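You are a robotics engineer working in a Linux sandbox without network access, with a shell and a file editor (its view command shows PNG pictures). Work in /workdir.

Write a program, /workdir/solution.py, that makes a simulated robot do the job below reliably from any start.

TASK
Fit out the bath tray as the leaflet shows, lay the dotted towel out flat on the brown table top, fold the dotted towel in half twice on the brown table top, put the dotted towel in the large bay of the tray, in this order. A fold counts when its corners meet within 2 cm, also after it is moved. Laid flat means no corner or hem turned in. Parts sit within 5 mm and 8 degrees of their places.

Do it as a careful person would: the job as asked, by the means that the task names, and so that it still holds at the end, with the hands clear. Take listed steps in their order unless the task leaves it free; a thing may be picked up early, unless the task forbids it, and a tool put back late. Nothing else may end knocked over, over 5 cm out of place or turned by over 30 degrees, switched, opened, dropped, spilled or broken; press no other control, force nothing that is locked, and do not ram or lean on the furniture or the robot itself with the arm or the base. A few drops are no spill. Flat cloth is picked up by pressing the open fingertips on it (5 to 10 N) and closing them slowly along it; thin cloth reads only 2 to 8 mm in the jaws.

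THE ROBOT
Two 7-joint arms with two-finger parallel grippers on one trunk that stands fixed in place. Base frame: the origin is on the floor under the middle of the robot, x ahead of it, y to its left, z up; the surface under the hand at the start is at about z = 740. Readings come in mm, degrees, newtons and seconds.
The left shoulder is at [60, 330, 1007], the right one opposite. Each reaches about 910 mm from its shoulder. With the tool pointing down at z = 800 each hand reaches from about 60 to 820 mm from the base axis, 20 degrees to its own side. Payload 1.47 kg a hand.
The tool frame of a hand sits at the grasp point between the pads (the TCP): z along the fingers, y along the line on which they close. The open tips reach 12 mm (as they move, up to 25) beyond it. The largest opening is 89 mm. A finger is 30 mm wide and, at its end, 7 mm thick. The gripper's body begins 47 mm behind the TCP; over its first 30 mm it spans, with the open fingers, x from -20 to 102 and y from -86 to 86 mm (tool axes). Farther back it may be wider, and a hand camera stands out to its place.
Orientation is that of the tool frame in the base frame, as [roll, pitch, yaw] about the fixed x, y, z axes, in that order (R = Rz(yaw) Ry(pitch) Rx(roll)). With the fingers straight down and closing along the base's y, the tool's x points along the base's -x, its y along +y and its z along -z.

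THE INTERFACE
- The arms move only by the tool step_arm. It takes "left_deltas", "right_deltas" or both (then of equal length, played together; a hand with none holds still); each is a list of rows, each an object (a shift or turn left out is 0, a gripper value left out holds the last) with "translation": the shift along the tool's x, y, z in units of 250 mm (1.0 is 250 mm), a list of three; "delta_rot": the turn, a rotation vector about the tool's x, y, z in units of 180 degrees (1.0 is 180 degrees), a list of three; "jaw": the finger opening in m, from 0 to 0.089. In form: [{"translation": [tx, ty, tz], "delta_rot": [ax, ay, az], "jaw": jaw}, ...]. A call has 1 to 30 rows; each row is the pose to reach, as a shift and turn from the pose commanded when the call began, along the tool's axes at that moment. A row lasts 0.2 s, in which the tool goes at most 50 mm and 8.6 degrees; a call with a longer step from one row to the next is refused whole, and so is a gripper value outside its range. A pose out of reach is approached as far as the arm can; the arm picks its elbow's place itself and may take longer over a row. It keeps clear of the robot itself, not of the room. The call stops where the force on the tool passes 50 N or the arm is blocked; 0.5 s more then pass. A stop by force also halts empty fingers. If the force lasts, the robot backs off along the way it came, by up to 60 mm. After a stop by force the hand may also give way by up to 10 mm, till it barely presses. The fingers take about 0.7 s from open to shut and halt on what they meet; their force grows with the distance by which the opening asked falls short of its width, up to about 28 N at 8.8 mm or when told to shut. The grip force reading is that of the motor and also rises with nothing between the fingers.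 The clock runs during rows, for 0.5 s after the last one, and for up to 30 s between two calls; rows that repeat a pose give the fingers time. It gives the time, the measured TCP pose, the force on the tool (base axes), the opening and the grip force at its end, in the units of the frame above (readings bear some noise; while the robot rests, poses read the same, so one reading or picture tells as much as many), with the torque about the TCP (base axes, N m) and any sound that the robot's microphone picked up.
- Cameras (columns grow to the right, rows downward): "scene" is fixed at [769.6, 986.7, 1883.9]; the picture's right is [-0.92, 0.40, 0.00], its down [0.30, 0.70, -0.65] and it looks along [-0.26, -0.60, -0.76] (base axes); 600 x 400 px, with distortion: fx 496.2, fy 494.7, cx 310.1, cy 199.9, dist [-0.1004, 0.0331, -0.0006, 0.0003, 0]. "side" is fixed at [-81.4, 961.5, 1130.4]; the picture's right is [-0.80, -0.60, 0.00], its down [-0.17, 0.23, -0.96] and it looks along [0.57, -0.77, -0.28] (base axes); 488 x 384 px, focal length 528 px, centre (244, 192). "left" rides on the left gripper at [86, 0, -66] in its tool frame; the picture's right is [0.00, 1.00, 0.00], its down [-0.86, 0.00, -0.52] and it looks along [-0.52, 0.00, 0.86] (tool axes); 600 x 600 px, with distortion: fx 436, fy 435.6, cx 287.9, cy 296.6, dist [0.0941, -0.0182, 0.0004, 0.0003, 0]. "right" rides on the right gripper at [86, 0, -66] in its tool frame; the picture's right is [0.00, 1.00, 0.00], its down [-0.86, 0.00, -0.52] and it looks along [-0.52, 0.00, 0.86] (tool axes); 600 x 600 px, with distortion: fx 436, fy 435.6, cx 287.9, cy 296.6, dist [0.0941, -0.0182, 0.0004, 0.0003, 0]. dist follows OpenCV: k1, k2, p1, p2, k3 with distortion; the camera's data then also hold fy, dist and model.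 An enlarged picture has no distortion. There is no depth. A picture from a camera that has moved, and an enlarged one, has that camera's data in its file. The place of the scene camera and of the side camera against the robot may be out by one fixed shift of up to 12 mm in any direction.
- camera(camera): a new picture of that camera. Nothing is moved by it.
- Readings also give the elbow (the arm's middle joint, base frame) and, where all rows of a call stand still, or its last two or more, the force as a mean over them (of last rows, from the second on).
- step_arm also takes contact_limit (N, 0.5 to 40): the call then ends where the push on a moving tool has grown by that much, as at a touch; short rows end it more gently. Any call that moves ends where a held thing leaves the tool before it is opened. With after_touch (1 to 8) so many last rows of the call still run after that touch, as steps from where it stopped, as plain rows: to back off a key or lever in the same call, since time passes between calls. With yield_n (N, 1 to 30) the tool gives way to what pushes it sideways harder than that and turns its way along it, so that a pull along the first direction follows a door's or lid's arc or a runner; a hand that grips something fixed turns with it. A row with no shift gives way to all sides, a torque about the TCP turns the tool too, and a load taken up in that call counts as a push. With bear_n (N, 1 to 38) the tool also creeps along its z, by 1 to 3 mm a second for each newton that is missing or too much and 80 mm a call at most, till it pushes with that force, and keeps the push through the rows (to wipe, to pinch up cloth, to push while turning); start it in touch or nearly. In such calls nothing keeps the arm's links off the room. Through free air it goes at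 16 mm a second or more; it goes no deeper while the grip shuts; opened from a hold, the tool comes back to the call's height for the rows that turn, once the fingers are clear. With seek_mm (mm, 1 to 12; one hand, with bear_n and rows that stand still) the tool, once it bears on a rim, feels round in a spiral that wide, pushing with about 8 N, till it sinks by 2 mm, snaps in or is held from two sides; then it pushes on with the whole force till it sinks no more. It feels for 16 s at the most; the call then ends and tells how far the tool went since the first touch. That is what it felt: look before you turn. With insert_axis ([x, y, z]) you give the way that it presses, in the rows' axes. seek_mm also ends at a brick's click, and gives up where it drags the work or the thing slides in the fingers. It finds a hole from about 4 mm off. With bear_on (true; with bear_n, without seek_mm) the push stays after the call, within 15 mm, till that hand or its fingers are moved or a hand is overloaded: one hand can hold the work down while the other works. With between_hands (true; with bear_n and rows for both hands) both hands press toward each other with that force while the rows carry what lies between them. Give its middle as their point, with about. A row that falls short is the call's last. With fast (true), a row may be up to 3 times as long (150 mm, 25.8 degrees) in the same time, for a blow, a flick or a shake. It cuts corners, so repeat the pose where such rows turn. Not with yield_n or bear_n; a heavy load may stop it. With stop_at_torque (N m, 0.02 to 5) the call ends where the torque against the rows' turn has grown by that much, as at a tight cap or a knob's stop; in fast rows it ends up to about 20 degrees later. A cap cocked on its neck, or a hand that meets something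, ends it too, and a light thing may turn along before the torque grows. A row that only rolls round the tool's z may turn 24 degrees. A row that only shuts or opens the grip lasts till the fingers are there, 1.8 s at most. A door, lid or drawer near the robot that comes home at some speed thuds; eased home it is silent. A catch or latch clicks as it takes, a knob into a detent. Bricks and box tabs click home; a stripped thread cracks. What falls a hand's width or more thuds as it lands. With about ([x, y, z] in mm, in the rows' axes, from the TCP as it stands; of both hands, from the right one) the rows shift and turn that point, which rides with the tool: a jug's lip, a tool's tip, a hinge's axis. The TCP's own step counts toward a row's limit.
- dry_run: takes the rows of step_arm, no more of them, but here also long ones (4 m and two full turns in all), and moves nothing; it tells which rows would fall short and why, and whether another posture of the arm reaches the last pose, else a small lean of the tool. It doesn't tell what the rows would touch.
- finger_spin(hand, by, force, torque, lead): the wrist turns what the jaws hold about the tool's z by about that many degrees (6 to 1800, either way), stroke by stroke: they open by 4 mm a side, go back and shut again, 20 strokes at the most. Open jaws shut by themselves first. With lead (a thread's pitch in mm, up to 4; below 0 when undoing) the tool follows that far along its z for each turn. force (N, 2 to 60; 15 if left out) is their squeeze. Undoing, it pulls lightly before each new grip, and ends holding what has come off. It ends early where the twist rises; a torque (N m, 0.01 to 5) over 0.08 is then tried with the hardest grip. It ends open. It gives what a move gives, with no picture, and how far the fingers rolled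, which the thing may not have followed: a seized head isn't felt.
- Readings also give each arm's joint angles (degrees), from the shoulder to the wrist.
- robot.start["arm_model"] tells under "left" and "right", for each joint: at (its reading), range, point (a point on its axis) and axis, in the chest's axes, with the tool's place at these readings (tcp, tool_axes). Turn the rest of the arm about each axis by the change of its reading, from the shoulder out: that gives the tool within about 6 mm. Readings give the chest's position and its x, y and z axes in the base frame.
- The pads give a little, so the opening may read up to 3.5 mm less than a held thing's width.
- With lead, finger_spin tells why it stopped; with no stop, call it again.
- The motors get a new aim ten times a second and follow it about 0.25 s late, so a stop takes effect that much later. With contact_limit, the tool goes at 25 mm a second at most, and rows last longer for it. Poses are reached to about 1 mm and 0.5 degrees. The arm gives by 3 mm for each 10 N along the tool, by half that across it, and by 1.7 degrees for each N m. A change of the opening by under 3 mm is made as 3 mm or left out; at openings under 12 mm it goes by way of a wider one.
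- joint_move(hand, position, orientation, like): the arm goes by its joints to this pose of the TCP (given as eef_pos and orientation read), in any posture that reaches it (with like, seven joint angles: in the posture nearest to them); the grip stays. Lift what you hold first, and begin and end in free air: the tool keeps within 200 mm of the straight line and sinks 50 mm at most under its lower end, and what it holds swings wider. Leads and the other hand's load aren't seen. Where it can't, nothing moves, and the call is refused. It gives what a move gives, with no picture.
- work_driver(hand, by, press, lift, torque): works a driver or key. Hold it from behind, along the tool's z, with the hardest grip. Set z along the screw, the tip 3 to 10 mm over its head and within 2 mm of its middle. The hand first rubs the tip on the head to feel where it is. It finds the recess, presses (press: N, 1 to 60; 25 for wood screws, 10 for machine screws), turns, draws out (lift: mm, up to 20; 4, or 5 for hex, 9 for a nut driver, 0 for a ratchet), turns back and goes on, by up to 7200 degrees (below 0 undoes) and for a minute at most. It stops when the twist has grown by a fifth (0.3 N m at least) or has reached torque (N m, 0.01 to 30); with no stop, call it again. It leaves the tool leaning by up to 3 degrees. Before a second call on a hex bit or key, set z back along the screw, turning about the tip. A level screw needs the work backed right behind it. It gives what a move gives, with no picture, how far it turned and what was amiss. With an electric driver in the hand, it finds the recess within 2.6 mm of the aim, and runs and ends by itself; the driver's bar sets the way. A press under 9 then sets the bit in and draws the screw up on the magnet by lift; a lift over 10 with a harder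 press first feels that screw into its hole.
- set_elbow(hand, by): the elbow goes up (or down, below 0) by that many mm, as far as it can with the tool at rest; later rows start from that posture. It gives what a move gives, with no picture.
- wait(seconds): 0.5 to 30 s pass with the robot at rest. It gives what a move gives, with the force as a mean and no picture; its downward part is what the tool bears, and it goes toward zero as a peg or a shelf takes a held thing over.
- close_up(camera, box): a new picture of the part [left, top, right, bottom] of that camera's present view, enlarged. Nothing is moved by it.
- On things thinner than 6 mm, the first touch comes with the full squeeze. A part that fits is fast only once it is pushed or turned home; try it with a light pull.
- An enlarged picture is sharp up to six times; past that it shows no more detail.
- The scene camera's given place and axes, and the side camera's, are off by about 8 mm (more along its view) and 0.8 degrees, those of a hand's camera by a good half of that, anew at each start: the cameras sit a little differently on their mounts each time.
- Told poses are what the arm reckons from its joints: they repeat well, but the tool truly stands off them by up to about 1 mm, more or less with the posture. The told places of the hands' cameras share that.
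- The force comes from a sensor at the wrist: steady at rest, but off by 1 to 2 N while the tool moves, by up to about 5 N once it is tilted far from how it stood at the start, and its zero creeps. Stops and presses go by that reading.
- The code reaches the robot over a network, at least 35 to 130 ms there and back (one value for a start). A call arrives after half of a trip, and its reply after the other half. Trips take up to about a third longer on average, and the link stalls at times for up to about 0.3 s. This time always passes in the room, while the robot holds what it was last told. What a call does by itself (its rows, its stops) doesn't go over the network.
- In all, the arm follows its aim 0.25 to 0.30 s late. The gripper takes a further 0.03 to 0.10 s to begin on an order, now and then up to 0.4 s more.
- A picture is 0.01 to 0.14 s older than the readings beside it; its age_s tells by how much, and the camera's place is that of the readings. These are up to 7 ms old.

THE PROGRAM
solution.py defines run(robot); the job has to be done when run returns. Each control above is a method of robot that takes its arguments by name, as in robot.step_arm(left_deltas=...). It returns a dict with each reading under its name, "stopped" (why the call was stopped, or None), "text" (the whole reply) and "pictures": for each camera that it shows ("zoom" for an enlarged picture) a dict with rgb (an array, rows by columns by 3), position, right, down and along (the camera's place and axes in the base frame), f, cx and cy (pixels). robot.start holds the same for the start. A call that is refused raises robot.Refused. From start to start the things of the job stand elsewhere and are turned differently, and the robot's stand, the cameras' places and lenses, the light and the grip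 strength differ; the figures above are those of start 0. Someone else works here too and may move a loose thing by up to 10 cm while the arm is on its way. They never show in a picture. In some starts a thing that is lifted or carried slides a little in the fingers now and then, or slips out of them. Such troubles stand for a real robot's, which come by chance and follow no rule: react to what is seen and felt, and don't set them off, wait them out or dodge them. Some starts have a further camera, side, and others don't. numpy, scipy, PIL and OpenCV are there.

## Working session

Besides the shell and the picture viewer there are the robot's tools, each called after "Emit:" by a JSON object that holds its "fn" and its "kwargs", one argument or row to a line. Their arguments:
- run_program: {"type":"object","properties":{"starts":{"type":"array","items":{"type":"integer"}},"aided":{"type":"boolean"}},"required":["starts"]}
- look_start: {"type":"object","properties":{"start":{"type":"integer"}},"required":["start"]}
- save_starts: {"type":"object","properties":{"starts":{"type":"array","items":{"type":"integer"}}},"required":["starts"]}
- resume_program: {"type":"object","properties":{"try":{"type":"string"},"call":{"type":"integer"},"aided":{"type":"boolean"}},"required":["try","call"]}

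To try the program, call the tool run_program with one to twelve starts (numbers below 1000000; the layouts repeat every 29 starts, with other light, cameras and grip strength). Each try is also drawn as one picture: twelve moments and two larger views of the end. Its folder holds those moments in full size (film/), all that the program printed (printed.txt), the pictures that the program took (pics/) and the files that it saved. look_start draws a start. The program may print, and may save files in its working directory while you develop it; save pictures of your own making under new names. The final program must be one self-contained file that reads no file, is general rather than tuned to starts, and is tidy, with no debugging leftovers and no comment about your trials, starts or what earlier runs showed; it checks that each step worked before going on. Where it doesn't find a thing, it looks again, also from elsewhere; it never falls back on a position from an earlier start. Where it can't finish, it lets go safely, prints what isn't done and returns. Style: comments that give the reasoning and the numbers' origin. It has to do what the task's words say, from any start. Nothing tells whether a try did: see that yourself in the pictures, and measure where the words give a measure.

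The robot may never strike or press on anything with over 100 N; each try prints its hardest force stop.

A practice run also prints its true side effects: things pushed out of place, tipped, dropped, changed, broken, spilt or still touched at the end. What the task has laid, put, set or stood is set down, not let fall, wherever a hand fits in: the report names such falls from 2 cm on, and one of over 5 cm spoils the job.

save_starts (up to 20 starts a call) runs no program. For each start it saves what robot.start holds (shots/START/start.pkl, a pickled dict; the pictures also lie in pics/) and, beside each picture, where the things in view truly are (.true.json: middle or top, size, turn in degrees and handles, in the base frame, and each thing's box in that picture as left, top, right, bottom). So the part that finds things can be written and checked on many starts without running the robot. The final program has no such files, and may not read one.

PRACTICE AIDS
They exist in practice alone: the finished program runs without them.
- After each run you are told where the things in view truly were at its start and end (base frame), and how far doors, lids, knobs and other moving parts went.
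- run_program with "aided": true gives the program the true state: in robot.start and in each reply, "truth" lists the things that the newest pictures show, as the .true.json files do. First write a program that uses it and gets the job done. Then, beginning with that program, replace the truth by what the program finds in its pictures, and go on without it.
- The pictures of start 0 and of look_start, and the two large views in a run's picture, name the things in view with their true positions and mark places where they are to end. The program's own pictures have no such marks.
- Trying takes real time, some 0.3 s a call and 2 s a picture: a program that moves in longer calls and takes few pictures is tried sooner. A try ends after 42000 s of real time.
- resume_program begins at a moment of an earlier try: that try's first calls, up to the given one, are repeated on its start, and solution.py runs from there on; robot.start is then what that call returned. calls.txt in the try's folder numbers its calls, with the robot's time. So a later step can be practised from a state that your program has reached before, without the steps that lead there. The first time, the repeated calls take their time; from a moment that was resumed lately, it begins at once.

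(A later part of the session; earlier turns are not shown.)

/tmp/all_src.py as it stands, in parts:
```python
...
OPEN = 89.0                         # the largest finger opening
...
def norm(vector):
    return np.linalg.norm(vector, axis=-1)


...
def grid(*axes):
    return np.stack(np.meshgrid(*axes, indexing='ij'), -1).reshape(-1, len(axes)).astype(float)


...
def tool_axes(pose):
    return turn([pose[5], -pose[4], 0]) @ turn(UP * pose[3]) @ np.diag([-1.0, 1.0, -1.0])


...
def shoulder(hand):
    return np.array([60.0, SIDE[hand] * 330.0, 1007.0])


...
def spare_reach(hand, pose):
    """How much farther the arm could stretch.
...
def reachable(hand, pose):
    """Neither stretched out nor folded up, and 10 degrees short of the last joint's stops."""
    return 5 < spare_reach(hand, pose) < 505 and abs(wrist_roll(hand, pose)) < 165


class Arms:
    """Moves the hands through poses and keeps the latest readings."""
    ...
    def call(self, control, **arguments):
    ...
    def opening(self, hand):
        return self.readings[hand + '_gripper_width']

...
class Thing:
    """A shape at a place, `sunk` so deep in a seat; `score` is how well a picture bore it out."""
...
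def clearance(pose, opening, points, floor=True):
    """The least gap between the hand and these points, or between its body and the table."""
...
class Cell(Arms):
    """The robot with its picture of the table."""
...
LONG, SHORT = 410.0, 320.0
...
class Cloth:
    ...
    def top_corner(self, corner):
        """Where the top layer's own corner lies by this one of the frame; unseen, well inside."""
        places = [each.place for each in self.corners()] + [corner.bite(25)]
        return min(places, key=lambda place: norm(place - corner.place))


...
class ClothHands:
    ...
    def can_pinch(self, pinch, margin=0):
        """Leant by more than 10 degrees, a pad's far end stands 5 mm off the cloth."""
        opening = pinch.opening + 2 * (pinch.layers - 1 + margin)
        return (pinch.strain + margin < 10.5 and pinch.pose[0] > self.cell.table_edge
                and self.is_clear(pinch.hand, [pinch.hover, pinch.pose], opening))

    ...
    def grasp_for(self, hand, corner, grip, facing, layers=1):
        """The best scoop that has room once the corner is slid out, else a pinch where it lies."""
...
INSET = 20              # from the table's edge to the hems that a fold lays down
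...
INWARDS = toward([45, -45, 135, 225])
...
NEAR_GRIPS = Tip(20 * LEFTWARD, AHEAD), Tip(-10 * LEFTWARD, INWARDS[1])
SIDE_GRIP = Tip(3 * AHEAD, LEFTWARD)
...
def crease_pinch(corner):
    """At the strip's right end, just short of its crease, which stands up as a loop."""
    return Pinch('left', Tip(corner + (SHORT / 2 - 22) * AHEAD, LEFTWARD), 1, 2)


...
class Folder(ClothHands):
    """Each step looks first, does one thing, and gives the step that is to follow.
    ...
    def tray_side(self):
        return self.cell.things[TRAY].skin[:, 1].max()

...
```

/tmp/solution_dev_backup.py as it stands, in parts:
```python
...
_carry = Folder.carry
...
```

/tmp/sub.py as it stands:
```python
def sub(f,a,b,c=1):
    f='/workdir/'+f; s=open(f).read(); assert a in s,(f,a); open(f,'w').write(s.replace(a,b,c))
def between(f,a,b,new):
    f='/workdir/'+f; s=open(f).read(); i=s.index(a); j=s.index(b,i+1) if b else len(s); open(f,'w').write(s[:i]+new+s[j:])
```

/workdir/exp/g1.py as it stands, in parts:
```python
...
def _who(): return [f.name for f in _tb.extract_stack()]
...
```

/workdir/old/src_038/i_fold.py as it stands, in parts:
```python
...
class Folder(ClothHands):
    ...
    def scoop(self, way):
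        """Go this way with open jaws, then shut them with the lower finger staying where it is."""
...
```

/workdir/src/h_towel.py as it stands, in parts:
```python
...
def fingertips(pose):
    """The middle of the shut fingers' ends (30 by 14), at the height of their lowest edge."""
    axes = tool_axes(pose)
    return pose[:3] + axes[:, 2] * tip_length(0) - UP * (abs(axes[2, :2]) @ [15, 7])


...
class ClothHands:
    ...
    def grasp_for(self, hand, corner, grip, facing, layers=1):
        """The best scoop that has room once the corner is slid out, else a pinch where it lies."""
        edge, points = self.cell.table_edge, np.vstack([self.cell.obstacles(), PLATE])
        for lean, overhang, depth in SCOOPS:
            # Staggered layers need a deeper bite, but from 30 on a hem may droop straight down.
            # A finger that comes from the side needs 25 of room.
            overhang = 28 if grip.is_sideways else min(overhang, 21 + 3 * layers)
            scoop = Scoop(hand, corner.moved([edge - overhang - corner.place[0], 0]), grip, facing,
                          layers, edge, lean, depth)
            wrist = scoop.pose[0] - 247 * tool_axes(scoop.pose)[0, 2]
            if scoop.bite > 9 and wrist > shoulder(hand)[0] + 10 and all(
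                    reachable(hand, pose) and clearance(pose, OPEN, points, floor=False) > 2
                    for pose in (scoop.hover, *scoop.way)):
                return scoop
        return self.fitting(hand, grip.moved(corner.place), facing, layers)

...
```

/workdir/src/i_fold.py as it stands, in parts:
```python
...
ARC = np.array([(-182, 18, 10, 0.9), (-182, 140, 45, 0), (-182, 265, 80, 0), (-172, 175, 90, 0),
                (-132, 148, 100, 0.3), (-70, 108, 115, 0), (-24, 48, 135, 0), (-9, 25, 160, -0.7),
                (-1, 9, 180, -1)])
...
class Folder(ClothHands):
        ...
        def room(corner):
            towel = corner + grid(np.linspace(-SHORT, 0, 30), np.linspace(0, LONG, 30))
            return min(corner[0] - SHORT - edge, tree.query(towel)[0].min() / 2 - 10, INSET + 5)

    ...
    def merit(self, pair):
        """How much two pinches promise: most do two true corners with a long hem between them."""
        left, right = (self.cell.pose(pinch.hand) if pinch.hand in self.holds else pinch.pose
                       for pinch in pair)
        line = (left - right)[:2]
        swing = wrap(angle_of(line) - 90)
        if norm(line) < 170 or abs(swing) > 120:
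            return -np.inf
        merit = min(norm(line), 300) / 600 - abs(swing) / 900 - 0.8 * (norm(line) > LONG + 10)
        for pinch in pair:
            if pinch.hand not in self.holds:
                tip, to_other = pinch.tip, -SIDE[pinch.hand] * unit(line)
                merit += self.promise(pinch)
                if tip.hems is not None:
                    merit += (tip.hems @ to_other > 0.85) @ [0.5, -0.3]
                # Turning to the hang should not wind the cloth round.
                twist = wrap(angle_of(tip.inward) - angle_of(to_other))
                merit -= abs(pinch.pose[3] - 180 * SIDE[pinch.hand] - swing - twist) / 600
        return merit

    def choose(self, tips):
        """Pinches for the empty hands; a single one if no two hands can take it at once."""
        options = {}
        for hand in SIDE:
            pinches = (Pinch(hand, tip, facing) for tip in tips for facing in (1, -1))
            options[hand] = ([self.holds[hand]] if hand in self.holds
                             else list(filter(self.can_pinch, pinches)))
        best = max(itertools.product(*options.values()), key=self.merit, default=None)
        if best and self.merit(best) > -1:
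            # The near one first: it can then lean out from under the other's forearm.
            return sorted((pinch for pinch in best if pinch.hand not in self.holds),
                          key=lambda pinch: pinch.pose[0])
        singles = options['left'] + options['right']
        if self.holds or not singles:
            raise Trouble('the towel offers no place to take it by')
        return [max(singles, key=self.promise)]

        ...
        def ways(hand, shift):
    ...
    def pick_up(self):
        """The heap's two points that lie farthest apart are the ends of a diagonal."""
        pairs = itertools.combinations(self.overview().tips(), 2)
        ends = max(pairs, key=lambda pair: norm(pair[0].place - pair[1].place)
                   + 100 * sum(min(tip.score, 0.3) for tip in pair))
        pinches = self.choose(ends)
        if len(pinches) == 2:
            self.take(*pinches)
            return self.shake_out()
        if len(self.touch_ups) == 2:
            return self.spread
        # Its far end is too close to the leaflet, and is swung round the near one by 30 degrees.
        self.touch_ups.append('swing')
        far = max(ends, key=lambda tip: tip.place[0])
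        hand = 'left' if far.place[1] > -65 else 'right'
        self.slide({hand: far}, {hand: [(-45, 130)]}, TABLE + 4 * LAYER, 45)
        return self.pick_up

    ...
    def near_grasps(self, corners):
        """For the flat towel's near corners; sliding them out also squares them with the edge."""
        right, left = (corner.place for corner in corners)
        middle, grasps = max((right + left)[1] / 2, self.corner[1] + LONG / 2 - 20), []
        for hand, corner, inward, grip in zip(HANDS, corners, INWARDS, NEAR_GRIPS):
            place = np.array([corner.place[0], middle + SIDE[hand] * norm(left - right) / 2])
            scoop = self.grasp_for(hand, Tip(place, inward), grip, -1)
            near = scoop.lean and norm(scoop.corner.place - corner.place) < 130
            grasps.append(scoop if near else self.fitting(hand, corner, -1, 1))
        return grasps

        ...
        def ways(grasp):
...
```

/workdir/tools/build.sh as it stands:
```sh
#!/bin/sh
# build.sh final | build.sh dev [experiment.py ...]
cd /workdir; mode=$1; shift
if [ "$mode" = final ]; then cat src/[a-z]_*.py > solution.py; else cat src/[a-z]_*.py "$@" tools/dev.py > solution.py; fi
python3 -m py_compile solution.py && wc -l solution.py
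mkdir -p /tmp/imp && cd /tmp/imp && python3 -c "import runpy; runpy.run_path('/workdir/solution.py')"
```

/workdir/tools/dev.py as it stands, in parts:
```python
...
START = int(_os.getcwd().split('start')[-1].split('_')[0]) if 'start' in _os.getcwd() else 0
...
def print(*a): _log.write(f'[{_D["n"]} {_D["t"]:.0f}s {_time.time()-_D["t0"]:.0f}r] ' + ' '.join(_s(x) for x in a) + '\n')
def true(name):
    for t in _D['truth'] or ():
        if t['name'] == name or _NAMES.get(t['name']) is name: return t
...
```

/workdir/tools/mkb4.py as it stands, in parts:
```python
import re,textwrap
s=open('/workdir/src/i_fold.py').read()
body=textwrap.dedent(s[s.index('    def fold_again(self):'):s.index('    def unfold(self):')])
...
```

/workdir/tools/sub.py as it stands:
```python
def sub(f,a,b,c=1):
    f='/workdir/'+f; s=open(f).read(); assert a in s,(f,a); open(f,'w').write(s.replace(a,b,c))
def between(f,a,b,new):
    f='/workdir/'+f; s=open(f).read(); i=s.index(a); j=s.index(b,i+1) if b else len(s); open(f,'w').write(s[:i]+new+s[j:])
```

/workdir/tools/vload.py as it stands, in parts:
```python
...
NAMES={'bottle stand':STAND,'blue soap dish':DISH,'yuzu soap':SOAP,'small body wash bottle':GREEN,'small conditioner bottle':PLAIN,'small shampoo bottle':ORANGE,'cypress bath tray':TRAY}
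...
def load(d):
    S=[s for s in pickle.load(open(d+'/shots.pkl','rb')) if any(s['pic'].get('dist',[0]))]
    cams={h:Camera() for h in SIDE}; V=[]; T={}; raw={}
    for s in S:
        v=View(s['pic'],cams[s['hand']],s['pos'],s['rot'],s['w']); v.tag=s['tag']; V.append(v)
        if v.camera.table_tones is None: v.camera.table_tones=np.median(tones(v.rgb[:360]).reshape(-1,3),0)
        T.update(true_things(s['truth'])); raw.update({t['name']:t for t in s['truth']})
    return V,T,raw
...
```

```bash
cd /workdir; cat > tools/room.py <<'E'
exec(open('/workdir/tools/vload.py').read())
def cell_of(run):
    s=pickle.load(open(f'/workdir/runs/{run}/state.pkl','rb')); by={k.name:k for k in NAMES.values()}
    class R: start={}
    cell=Cell(R()); cell.things={by[n]:Thing(by[n],*v) for n,v in s['things'].items()}; cell.leaflet,cell.heap,cell.table_edge=s['leaflet'],np.empty((0,3)),s['edge']
    return cell
if __name__=='__main__':
  for run in sys.argv[1:]:
    cell=cell_of(run); f=Folder(cell); e=cell.table_edge; print(run,'edge',round(e),'corner',f.corner.round(),'trayside',round(f.tray_side()),'leaflet',cell.leaflet[[0,29],:2].round().tolist())
    for y in f.tray_side()+np.arange(60,360,20):
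        right,left=map(Tip,grid([e+INSET],(y,y+LONG)),INWARDS); o=[]
        for each in [('right', right, NEAR_GRIPS[0], -1), ('left', left, NEAR_GRIPS[1], -1),('right', right, SIDE_GRIP, -1, 2)]:
            g=f.grasp_for(*each); o.append((g.lean, round(max(spare_reach(g.hand,p) for p in g.way))) if g.lean else (0,int(f.can_pinch(g))))
        print(round(y),o,round(crease_pinch(np.array([e-30,y])).strain,1))
E
ls -d runs/0{47,48,55,57,58}_start* | awk -F'start' '{print $2%29, $0}' | sort -n | grep -E "^(2|10|16|14|0) "; python3 tools/room.py 058_start408
```

```text
0 runs/047_start290
0 runs/057_start377
2 runs/047_start292
2 runs/057_start350
2 runs/058_start408
10 runs/047_start271
10 runs/048_start300
10 runs/055_start329
10 runs/057_start358
14 runs/048_start304
14 runs/055_start333
14 runs/057_start391
16 runs/047_start277
16 runs/055_start335
16 runs/057_start364
058_start408 edge 194 corner [538.  94.] trayside -106 leaflet [[628.0, -113.0], [606.0, 311.0]]
-46 [(0, 1), (0, 0), (0, 1)] 0.0
-26 [(0, 1), (0, 0), (0, 1)] 0.0
-6 [(0, 1), (0, 0), (0, 1)] 0.0
14 [(0, 1), (0, 1), (0, 1)] 0.0
34 [(0, 1), (0, 1), (0, 1)] 0.0
54 [(0, 1), (0, 1), (0, 1)] 0.0
74 [(0, 1), (35, 504), (0, 1)] 0.0
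94 [(0, 1), (35, 484), (0, 1)] 0.0
114 [(0, 1), (35, 465), (0, 1)] 0.0
134 [(0, 1), (35, 445), (0, 1)] 0.0
154 [(0, 1), (35, 425), (0, 1)] 0.0
174 [(0, 1), (35, 405), (0, 1)] 0.0
194 [(0, 1), (35, 385), (0, 0)] 0.0
214 [(0, 1), (35, 365), (0, 0)] 0.0
234 [(0, 1), (35, 345), (0, 0)] 0.0
```

```bash
cd /workdir; python3 - <<'E'
exec(open('/workdir/tools/sub.py').read())
sub('src/h_towel.py',"""            wrist = scoop.pose[0] - 247 * tool_axes(scoop.pose)[0, 2]
            if scoop.bite > 9 and wrist > shoulder(hand)[0] + 10 and all(
                    reachable(hand, pose) and clearance(pose, OPEN, points, floor=False) > 2
                    for pose in (scoop.hover, *scoop.way)):
                return scoop""","""            # A wrist beside or close to its shoulder has the elbow folded up against its stop.
            wrist = scoop.pose[0] - 247 * tool_axes(scoop.pose)[0, 2]
            if scoop.bite > 9 and wrist > shoulder(hand)[0] + 10 and all(
                    reachable(hand, pose) and spare_reach(hand, pose) < 470
                    and clearance(pose, OPEN, points, floor=False) > 2
                    for pose in (scoop.hover, *scoop.way)):
                return scoop""")
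sub('src/i_fold.py',"norm(line) < 170 or abs(swing) > 120","norm(line) < 170 or abs(swing) > 130")
sub('src/i_fold.py','''    def choose(self, tips):
        """Pinches for the empty hands; a single one if no two hands can take it at once."""''','''    def choose(self, tips, left_ahead=0):
        """Pinches for the empty hands; a single one if no two hands can take it at once."""''')
sub('src/i_fold.py',"""        best = max(itertools.product(*options.values()), key=self.merit, default=None)
""","""        best = max(itertools.product(*options.values()), default=None, key=lambda pair: (
            self.merit(pair) + left_ahead * (pair[0].pose[0] > pair[1].pose[0])))
""")
sub('src/i_fold.py',"pinches = self.choose(ends)","pinches = self.choose(ends, left_ahead=0.8)")
sub('src/i_fold.py',"norm(scoop.corner.place - corner.place) < 130","norm(scoop.corner.place - corner.place) < 180")
E
python3 tools/room.py 058_start408 057_start358 057_start364 057_start391 057_start377 058_start423 | cut -c1-150
cat > /tmp/t_pick.py <<'E'
exec(open('/workdir/tools/room.py').read().split("if __name__")[0])
import re
exec(open('/workdir/tools/cc2.py').read().split('\n')[0]) if False else None
E
sed -n 1,30p tools/cc2.py
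```

```text
058_start408 edge 194 corner [538. 134.] trayside -106 leaflet [[628.0, -113.0], [606.0, 311.0]]
-46 [(0, 1), (0, 0), (0, 1)] 0.0
-26 [(0, 1), (0, 0), (0, 1)] 0.0
-6 [(0, 1), (0, 0), (0, 1)] 0.0
14 [(0, 1), (0, 1), (0, 1)] 0.0
34 [(0, 1), (0, 1), (0, 1)] 0.0
54 [(0, 1), (0, 1), (0, 1)] 0.0
74 [(0, 1), (0, 1), (0, 1)] 0.0
94 [(0, 1), (0, 1), (0, 1)] 0.0
114 [(0, 1), (35, 465), (0, 1)] 0.0
134 [(0, 1), (35, 445), (0, 1)] 0.0
154 [(0, 1), (35, 425), (0, 1)] 0.0
174 [(0, 1), (35, 405), (0, 1)] 0.0
194 [(0, 1), (35, 385), (0, 0)] 0.0
214 [(0, 1), (35, 365), (0, 0)] 0.0
234 [(0, 1), (35, 345), (0, 0)] 0.0
057_start358 edge 245 corner [571.  83.] trayside -257 leaflet [[625.0, -350.0], [603.0, 74.0]]
-197 [(0, 1), (0, 1), (0, 1)] 0.0
-177 [(0, 1), (0, 1), (0, 1)] 0.0
-157 [(0, 1), (0, 1), (0, 1)] 0.0
-137 [(0, 1), (0, 1), (0, 1)] 0.0
-117 [(0, 1), (0, 1), (0, 1)] 0.0
-97 [(35, 465), (0, 1), (0, 1)] 0.0
-77 [(35, 446), (0, 1), (0, 1)] 0.0
-57 [(35, 426), (0, 1), (0, 1)] 0.0
-37 [(35, 406), (0, 1), (0, 1)] 0.0
-17 [(35, 387), (0, 1), (35, 466)] 0.0
3 [(35, 367), (0, 1), (35, 449)] 0.0
23 [(35, 347), (0, 1), (45, 459)] 0.0
43 [(35, 328), (0, 1), (45, 443)] 0.0
63 [(35, 308), (0, 1), (45, 425)] 0.0
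83 [(35, 288), (45, 460), (45, 408)] 0.0
057_start364 edge 246 corner [566. 103.] trayside -157 leaflet [[651.0, -322.0], [573.0, 94.0]]
-97 [(35, 465), (0, 1), (0, 1)] 0.0
-77 [(35, 445), (0, 1), (0, 1)] 0.0
-57 [(35, 426), (0, 1), (0, 1)] 0.0
-37 [(35, 406), (0, 1), (0, 1)] 0.0
-17 [(35, 387), (0, 1), (35, 465)] 0.0
3 [(35, 367), (0, 1), (35, 449)] 0.0
23 [(35, 347), (0, 1), (45, 459)] 0.0
43 [(35, 327), (0, 1), (45, 442)] 0.0
63 [(35, 308), (0, 1), (45, 425)] 0.0
83 [(35, 288), (45, 460), (45, 408)] 0.0
103 [(35, 268), (45, 440), (45, 390)] 0.0
123 [(35, 248), (45, 421), (45, 372)] 0.0
143 [(0, 1), (45, 401), (45, 354)] 0.0
163 [(0, 1), (45, 381), (45, 335)] 0.0
183 [(0, 1), (45, 362), (45, 317)] 0.0
057_start391 edge 295 corner [642.  93.] trayside -207 leaflet [[773.0, -196.0], [740.0, 226.0]]
-147 [(0, 1), (0, 1), (0, 1)] 0.0
-127 [(25, 459), (0, 1), (0, 1)] 0.0
-107 [(35, 463), (0, 1), (0, 1)] 0.0
-87 [(45, 456), (0, 1), (0, 1)] 0.0
-67 [(45, 437), (0, 1), (35, 466)] 0.0
-47 [(45, 417), (0, 1), (35, 454)] 0.0
-27 [(45, 398), (0, 1), (45, 464)] 0.0
-7 [(45, 378), (0, 1), (45, 451)] 0.0
13 [(45, 358), (0, 1), (45, 437)] 0.0
33 [(45, 338), (0, 1), (45, 422)] 0.0
53 [(45, 319), (0, 1), (45, 407)] 0.0
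73 [(45, 299), (45, 455), (45, 391)] 0.0
93 [(45, 279), (45, 437), (45, 375)] 0.0
113 [(45, 259), (45, 418), (45, 358)] 0.0
133 [(0, 1), (45, 400), (45, 341)] 0.0
057_start377 edge 295 corner [630.  94.] trayside -106 leaflet [[650.0, -274.0], [684.0, 148.0]]
-46 [(45, 416), (0, 1), (35, 453)] 0.0
-26 [(45, 396), (0, 1), (45, 463)] 0.0
-6 [(45, 377), (0, 1), (45, 450)] 0.0
14 [(45, 357), (0, 1), (45, 436)] 0.0
34 [(45, 337), (0, 1), (45, 421)] 0.0
54 [(45, 317), (0, 1), (45, 406)] 0.0
74 [(45, 298), (45, 454), (45, 390)] 0.0
94 [(45, 278), (45, 436), (45, 373)] 0.0
114 [(45, 258), (45, 417), (45, 357)] 0.0
134 [(0, 1), (45, 399), (45, 340)] 0.0
154 [(0, 1), (45, 380), (45, 323)] 0.0
174 [(0, 1), (45, 361), (45, 305)] 0.0
194 [(0, 1), (45, 341), (45, 287)] 0.0
214 [(0, 1), (45, 322), (45, 270)] 0.0
234 [(0, 1), (45, 303), (45, 251)] 0.0
058_start423 edge 395 corner [742.  15.] trayside -205 leaflet [[742.0, -230.0], [883.0, 170.0]]
-145 [(45, 462), (25, 459), (45, 413)] 0.0
-125 [(45, 446), (25, 460), (45, 411)] 0.0
-105 [(45, 430), (25, 460), (45, 407)] 0.0
-85 [(45, 414), (25, 458), (45, 401)] 0.0
-65 [(45, 397), (25, 455), (45, 395)] 0.0
-45 [(45, 380), (35, 470), (45, 387)] 0.0
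-25 [(45, 362), (35, 461), (45, 378)] 0.0
-5 [(45, 344), (45, 458), (45, 368)] 0.0
15 [(45, 326), (45, 444), (45, 358)] 0.0
35 [(45, 308), (45, 429), (45, 346)] 0.0
55 [(45, 290), (45, 414), (45, 334)] 0.0
75 [(45, 271), (45, 398), (45, 321)] 0.0
95 [(45, 252), (45, 383), (45, 307)] 0.0
115 [(45, 234), (45, 368), (45, 293)] 0.0
135 [(45, 215), (45, 352), (45, 279)] 0.0
#!/usr/bin/env python3
"""cc2.py cols R run:view ...  raw crops round the mean of the true corners (or corner k with run:view:k)"""
exec(open('/workdir/tools/vload.py').read())
ims=[]; R=float(sys.argv[2])
for a in sys.argv[3:]:
    r,n,*k=a.split(':'); r=r if '_' in r else os.environ.get('RUN','057')+'_start'+r
    v=view_of(r,int(n)); c=np.array(v.raw['dotted towel']['own_corners'],float); m=c[int(k[0])] if k else c.mean(0)
    p=v.project(m); h=R/v.pixel_size(m); s=200/h
    im=cv2.warpAffine(v.rgb.astype(np.uint8),np.array([[s,0,200-s*p[0]],[0,s,200-s*p[1]]]),(400,400),flags=cv2.INTER_CUBIC)
    for j,q in enumerate((v.project(c)-p)*s+200):
        if abs(q).max()<2000: cv2.circle(im,tuple(int(x) for x in q),4,[(255,0,0),(0,200,0),(255,0,255),(255,160,0)][j],-1)
    cv2.putText(im,a+' '+str((c[:,2]-740).astype(int).tolist()).replace(' ',''),(5,22),0,.7,(0,255,0),2); ims.append(im)
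tile(ims,int(sys.argv[1]),'/tmp/v/a.png')
```

```bash
cd /workdir; python3 - <<'E'
exec(open('/workdir/tools/sub.py').read())
sub('src/h_towel.py',"spare_reach(hand, pose) < 470","spare_reach(hand, pose) < 488")
sub('src/i_fold.py',"""        middle, grasps = max((right + left)[1] / 2, self.corner[1] + LONG / 2 - 20), []
""","""        meant, grasps = self.corner[1] + LONG / 2, []
        middle = meant + np.clip((right + left)[1] / 2 - meant, -20, 10)
""")
E
python3 tools/room.py 058_start408 057_start358 057_start364 057_start391 057_start377 058_start423 | grep -E "edge|^(9[0-9]|7[0-9]|8[0-9]|6[0-9]|1[01][0-9]) " | cut -c1-150
cat > exp/b6.py <<'E'

LIMIT, PICS = 2950, 0
_init = Folder.__init__
def init(self, cell):
    _init(self, cell); self.refolds = 0
    if START % 2: ARC[0] = (-182, 2, 0, 0)
Folder.__init__ = init
_inspect = Folder.inspect
def _gaps():
    c = np.array(true('dotted towel')['own_corners'], float); return 'gap', norm(c[:, None] - c).max(), 'xy', norm((c[:, None] - c)[..., :2]).max()
def inspect(self):
    r = _inspect(self)
    if true('dotted towel'): print('DONE' if r is None else 'NOTDONE', 'hems', self.by_hems, *_gaps())
    return r
Folder.inspect = inspect
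_gap = Folder.gap
def gap(self, cloth, corner, excess):
    r = _gap(self, cloth, corner, excess); print('  askew', r, cloth.top_corner(corner) - corner.place, corner.missing, excess); return r
Folder.gap = gap
_mr = Folder.may_refold
def may_refold(self):
    print('REFOLD', _who()[-2]); return _mr(self)
Folder.may_refold = may_refold
def _safe(self, tag):
    for cam in ('right', 'scene', 'left'):
        self.cell.call('camera', camera=cam)
        if true('dotted towel'):
            print('PEEK', tag, np.array(true('dotted towel')['own_corners']).round(1).tolist(), fingertips(self.cell.pose('right')).round(), self.cell.opening('right')); return
_carry6 = Folder.carry
def carry(self, ways, step=30):
    if 'stow' in _who() and len(ways.get('right', ())) > 12:
        w = ways['right']; _safe(self, 'held')
        for tag, part in (('hung', w[:9]), ('rim', w[9:11]), ('trail', w[11:12]), ('low', w[12:13]), ('down', w[13:])):
            _carry(self, {'right': part}, step); _safe(self, tag)
        return
    _carry6(self, ways, step)
Folder.carry = carry
_grip = Arms.grip
def grip(self, opening, *hands):
    _grip(self, opening, *hands)
    if _who()[-2] == 'stow' or 'stow' in _who() and opening == 26:
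        self.call('camera', camera='right')
        if true('dotted towel'): print('PEEK opened', np.array(true('dotted towel')['own_corners']).round(1).tolist())
Arms.grip = grip
E
sed -n 1,55p tools/dev.py | cut -c1-260
```

```text
058_start408 edge 194 corner [538. 114.] trayside -106 leaflet [[628.0, -113.0], [606.0, 311.0]]
74 [(0, 1), (0, 1), (0, 1)] 0.0
94 [(0, 1), (35, 484), (0, 1)] 0.0
114 [(0, 1), (35, 465), (0, 1)] 0.0
057_start358 edge 245 corner [571.  83.] trayside -257 leaflet [[625.0, -350.0], [603.0, 74.0]]
63 [(35, 308), (45, 480), (45, 425)] 0.0
83 [(35, 288), (45, 460), (45, 408)] 0.0
057_start364 edge 246 corner [566.  83.] trayside -157 leaflet [[651.0, -322.0], [573.0, 94.0]]
63 [(35, 308), (45, 479), (45, 425)] 0.0
83 [(35, 288), (45, 460), (45, 408)] 0.0
103 [(35, 268), (45, 440), (45, 390)] 0.0
057_start391 edge 295 corner [642.  73.] trayside -207 leaflet [[773.0, -196.0], [740.0, 226.0]]
73 [(45, 299), (45, 455), (45, 391)] 0.0
93 [(45, 279), (45, 437), (45, 375)] 0.0
113 [(45, 259), (45, 418), (45, 358)] 0.0
057_start377 edge 295 corner [630.  74.] trayside -106 leaflet [[650.0, -274.0], [684.0, 148.0]]
74 [(45, 298), (45, 454), (45, 390)] 0.0
94 [(45, 278), (45, 436), (45, 373)] 0.0
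114 [(45, 258), (45, 417), (45, 357)] 0.0
058_start423 edge 395 corner [739. -25.] trayside -205 leaflet [[742.0, -230.0], [883.0, 170.0]]
75 [(45, 271), (45, 398), (45, 321)] 0.0
95 [(45, 252), (45, 383), (45, 307)] 0.0
115 [(45, 234), (45, 368), (45, 293)] 0.0

# ---- development logging (never part of the final file)
import os as _os, sys as _sys, time as _time, pickle as _pickle, traceback as _tb
START = int(_os.getcwd().split('start')[-1].split('_')[0]) if 'start' in _os.getcwd() else 0
_log = open('log.txt', 'w', buffering=1); _D = dict(n=0, truth=None, t0=_time.time(), t=0, views=0, cell=None)
np.set_printoptions(precision=1, suppress=True, linewidth=250)
_NAMES = {'bottle stand': STAND, 'blue soap dish': DISH, 'yuzu soap': SOAP, 'small body wash bottle': GREEN, 'small conditioner bottle': PLAIN, 'small shampoo bottle': ORANGE, 'cypress bath tray': TRAY}
def _s(a):
    if isinstance(a, Thing): return f'<{a.shape.name} {_s(a.centre)} y{a.yaw:.1f} t{np.degrees(np.arccos(np.clip(a.axes[2,2],-1,1))):.1f} s{a.score:.2f}>'
    if isinstance(a, (Solid, Bottle)): return a.name
    if isinstance(a, Tip): return f'<{"pt" if a.hems is None else "C" + "-+"[int(np.linalg.det(a.hems) > 0)]} {a.place[0]:.0f},{a.place[1]:.0f} a{angle_of(a.inward):.0f} s{a.score:.2f} f{a.free:.1f}>'
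    if isinstance(a, Pinch): return f'{a.hand}:[{_s(a.tip)},{a.facing:.0f}] {a.opening:.0f}'
    if isinstance(a, Scoop): return f'{a.hand}:S[{_s(a.tip)},{a.facing:.0f}] l{a.lean} b{a.bite:.0f}'
    if isinstance(a, View): return f'view{a.number}'
    if isinstance(a, np.ndarray): return f'array{a.shape}' if a.size > 24 else _s(a.tolist())
    if isinstance(a, (list, tuple)): return '[' + ','.join(_s(x) for x in a) + ']'
    if isinstance(a, dict): return '{' + ','.join(f'{_s(k)}:{_s(v)}' for k, v in a.items()) + '}'
    if isinstance(a, (float, np.floating)): return f'{a:.1f}'
    return str(a)[:300] if not isinstance(a, str) else a
def print(*a): _log.write(f'[{_D["n"]} {_D["t"]:.0f}s {_time.time()-_D["t0"]:.0f}r] ' + ' '.join(_s(x) for x in a) + '\n')
def true(name):
    for t in _D['truth'] or ():
        if t['name'] == name or _NAMES.get(t['name']) is name: return t
def _tr(shape):
    t = true(shape)
    return f"true{_s(t['centre'])} y{t['yaw']+90} t{t['tilt']}" if t else ''
def _wrap(owner, name, after=None, quiet=False):
    f = getattr(owner, name)
    def g(self, *a, **k):
        if not quiet: print('>', name, *a, *([k] if k else []))
        r = f(self, *a, **k)
        if after: after(self, r, *a, **k)
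        return r
    setattr(owner, name, g)
def _called(self, r, control, **k):
    _D['n'] += 1; _D['t'] = r.get('time_s', _D['t']); _D['cell'] = self
    if r.get('truth'): _D['truth'] = r['truth']
    if _time.time() - _D['t0'] > globals().get('LIMIT', 900): raise RuntimeError('dev time limit')
    if control != 'camera':
        hs = [h for h in SIDE if h + '_deltas' in k or k.get('hand') == h]
        print('  .', control[:5], *[f"{h[0]}{len(k.get(h+'_deltas',[]))} {_s(self.pose(h))} F{_s(self.force(h))} w{self.opening(h)} g{self.readings[h+'_finger_force']:.0f} q{[round(v) for v in self.readings[h+'_joint angles']]}".replace(', ', ',') for h in hs]
        for h in getattr(self, 'loads', ()):
            t = true(self.loads[h].shape)
            if t: print('  . load off', (np.array(t['centre']) - self.load_at(h, self.pose(h)).centre) @ self.axes(h), 'tilt', t['tilt'])
    if r.get('stopped'): print('  . stopped:', r['stopped'][:90])
    if 'seek_mm' in k: print('  seek:', r['text'][-260:].replace(chr(10), ' '))
def _looked(self, v, hand):
    v.number = _D['views']; _D['views'] += 1
    _os.makedirs('views', exist_ok=True)
    pic = dict(v.picture); pic['rgb'] = cv2.imencode('.png', pic['rgb'])[1]
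    _pickle.dump(dict(pic=pic, hand=hand, pos=self.place(hand), rot=self.axes(hand), w=self.opening(hand), mount=v.camera.mount, tones=v.camera.table_tones, truth=_D['truth'], n=_D['n'],
                      things={k.name: (t.centre, t.axes) for k, t in self.things.items()}, loads={h: (t.shape.name, t.centre, t.axes) for h, t in self.loads.items()}), open(f'views/{v.number}.pkl', 'wb'))
    print('  look', hand, v)
def save_state(cell):
    _pickle.dump(dict(cams={h: (c.mount, c.table_tones) for h, c in cell.cameras.items()}, things={k.name: (t.centre, t.axes) for k, t in cell.things.items()}, leaflet=cell.leaflet, heap=cell.heap, edge=cell.table_edge), open('state.pkl', 'wb'))
```

```bash
cd /workdir; sh tools/build.sh dev exp/r.py exp/g1.py exp/b6.py && python3 -c "
import ast;ast.parse(open('solution.py').read());print('ok')" && sed -n 71,110p tools/dev.py | cut -c1-200; (NOIRON=1 timeout 400 python3 tools/mocktest.py 2>&1 | tail -5)
```

```text
3099 solution.py
ok
    t = _confirm(view, guess, radius, covers, freedom, least)
    if freedom is not RESTING or least in (0.1, 0.4): print('  confirm', view, t, 'shift', t.centre - guess.centre, _tr(t.shape))
    return t
def _tw():
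    t = true('dotted towel'); return f"{_s(np.array(t['own_corners']).astype(int))} open {t['lies_open']} top {t.get('top_z')} " + str({k: v for k, v in t.items() if k not in ('name', 'centre', 'corne
_wrap(Folder, 'overview', lambda s, r, *a: print('TOP', r.plan.view, f'area {r.area / LONG / SHORT:.3f}', _tw(), 'frame', np.array([t.place for t in r.frame()]).round().astype(int), 'sides', sides(r.f
_wrap(Folder, 'close_on', lambda s, r, p: print('PINCHED', {p.hand: s.cell.opening(p.hand)}))
_wrap(Folder, 'stretch', lambda s, r: print('STRETCHED', r, {h: s.cell.opening(h) for h in s.holds}), True)
_wrap(Folder, 'find_room', lambda s, r: (save_state(s.cell), print('ROOM', r, r - [s.cell.table_edge + SHORT, s.cell.things[TRAY].centre[1] + 143])), True)
for _n in ('pick_up', 'shake_out', 'take', 'take_by_faces', 'withdraw', 'let_go', 'recover', 'spread', 'smooth', 'iron', 'slide', 'draw_out', 'lay_open', 'fold', 'fold_again', 'unfold', 'stow', 'swive
#HOOKS
_run = run
def run(robot):
    _D['truth'] = robot.start.get('truth'); _D['t0'] = _time.time()
    try: _run(robot)
    except Exception: print(_tb.format_exc()); _sys.stdout.write('EXC\n')
    print('END')
## 21 (395.0, -307.0) [742. -27.] [ 27. 280.] cpu 0.4 [45, 45]w [44, 44] [45]w [29] w [44] [45]g [-15.  -0.] sim 237 cpu 10
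## 22 (395.0, -307.0) [718. -27.] [  3. 280.] cpu 0.3 [45, 45]w [44, 44] [45]w [29] w [44] [45]g [-15.  -0.] sim 237 cpu 10
## 23 (395.0, -257.0) [742. -17.] [ 27. 240.] cpu 0.3 [45, 45]w [44, 44] [45]w [29] w [44] [45]g [-15.   0.] sim 236 cpu 10
## 24 (395.0, -157.0) [742. -17.] [ 27. 140.] cpu 0.3 [45, 45]w [44, 44] [45]w [29] w [44] [45]g [-15.   0.] sim 231 cpu 9
## 26 (295.0, -207.0) [633.  73.] [ 18. 280.] cpu 0.3 [45, 45]w [44, 44] [45]w [29] w [44] [45]g [-35.   0.] sim 237 cpu 10
```

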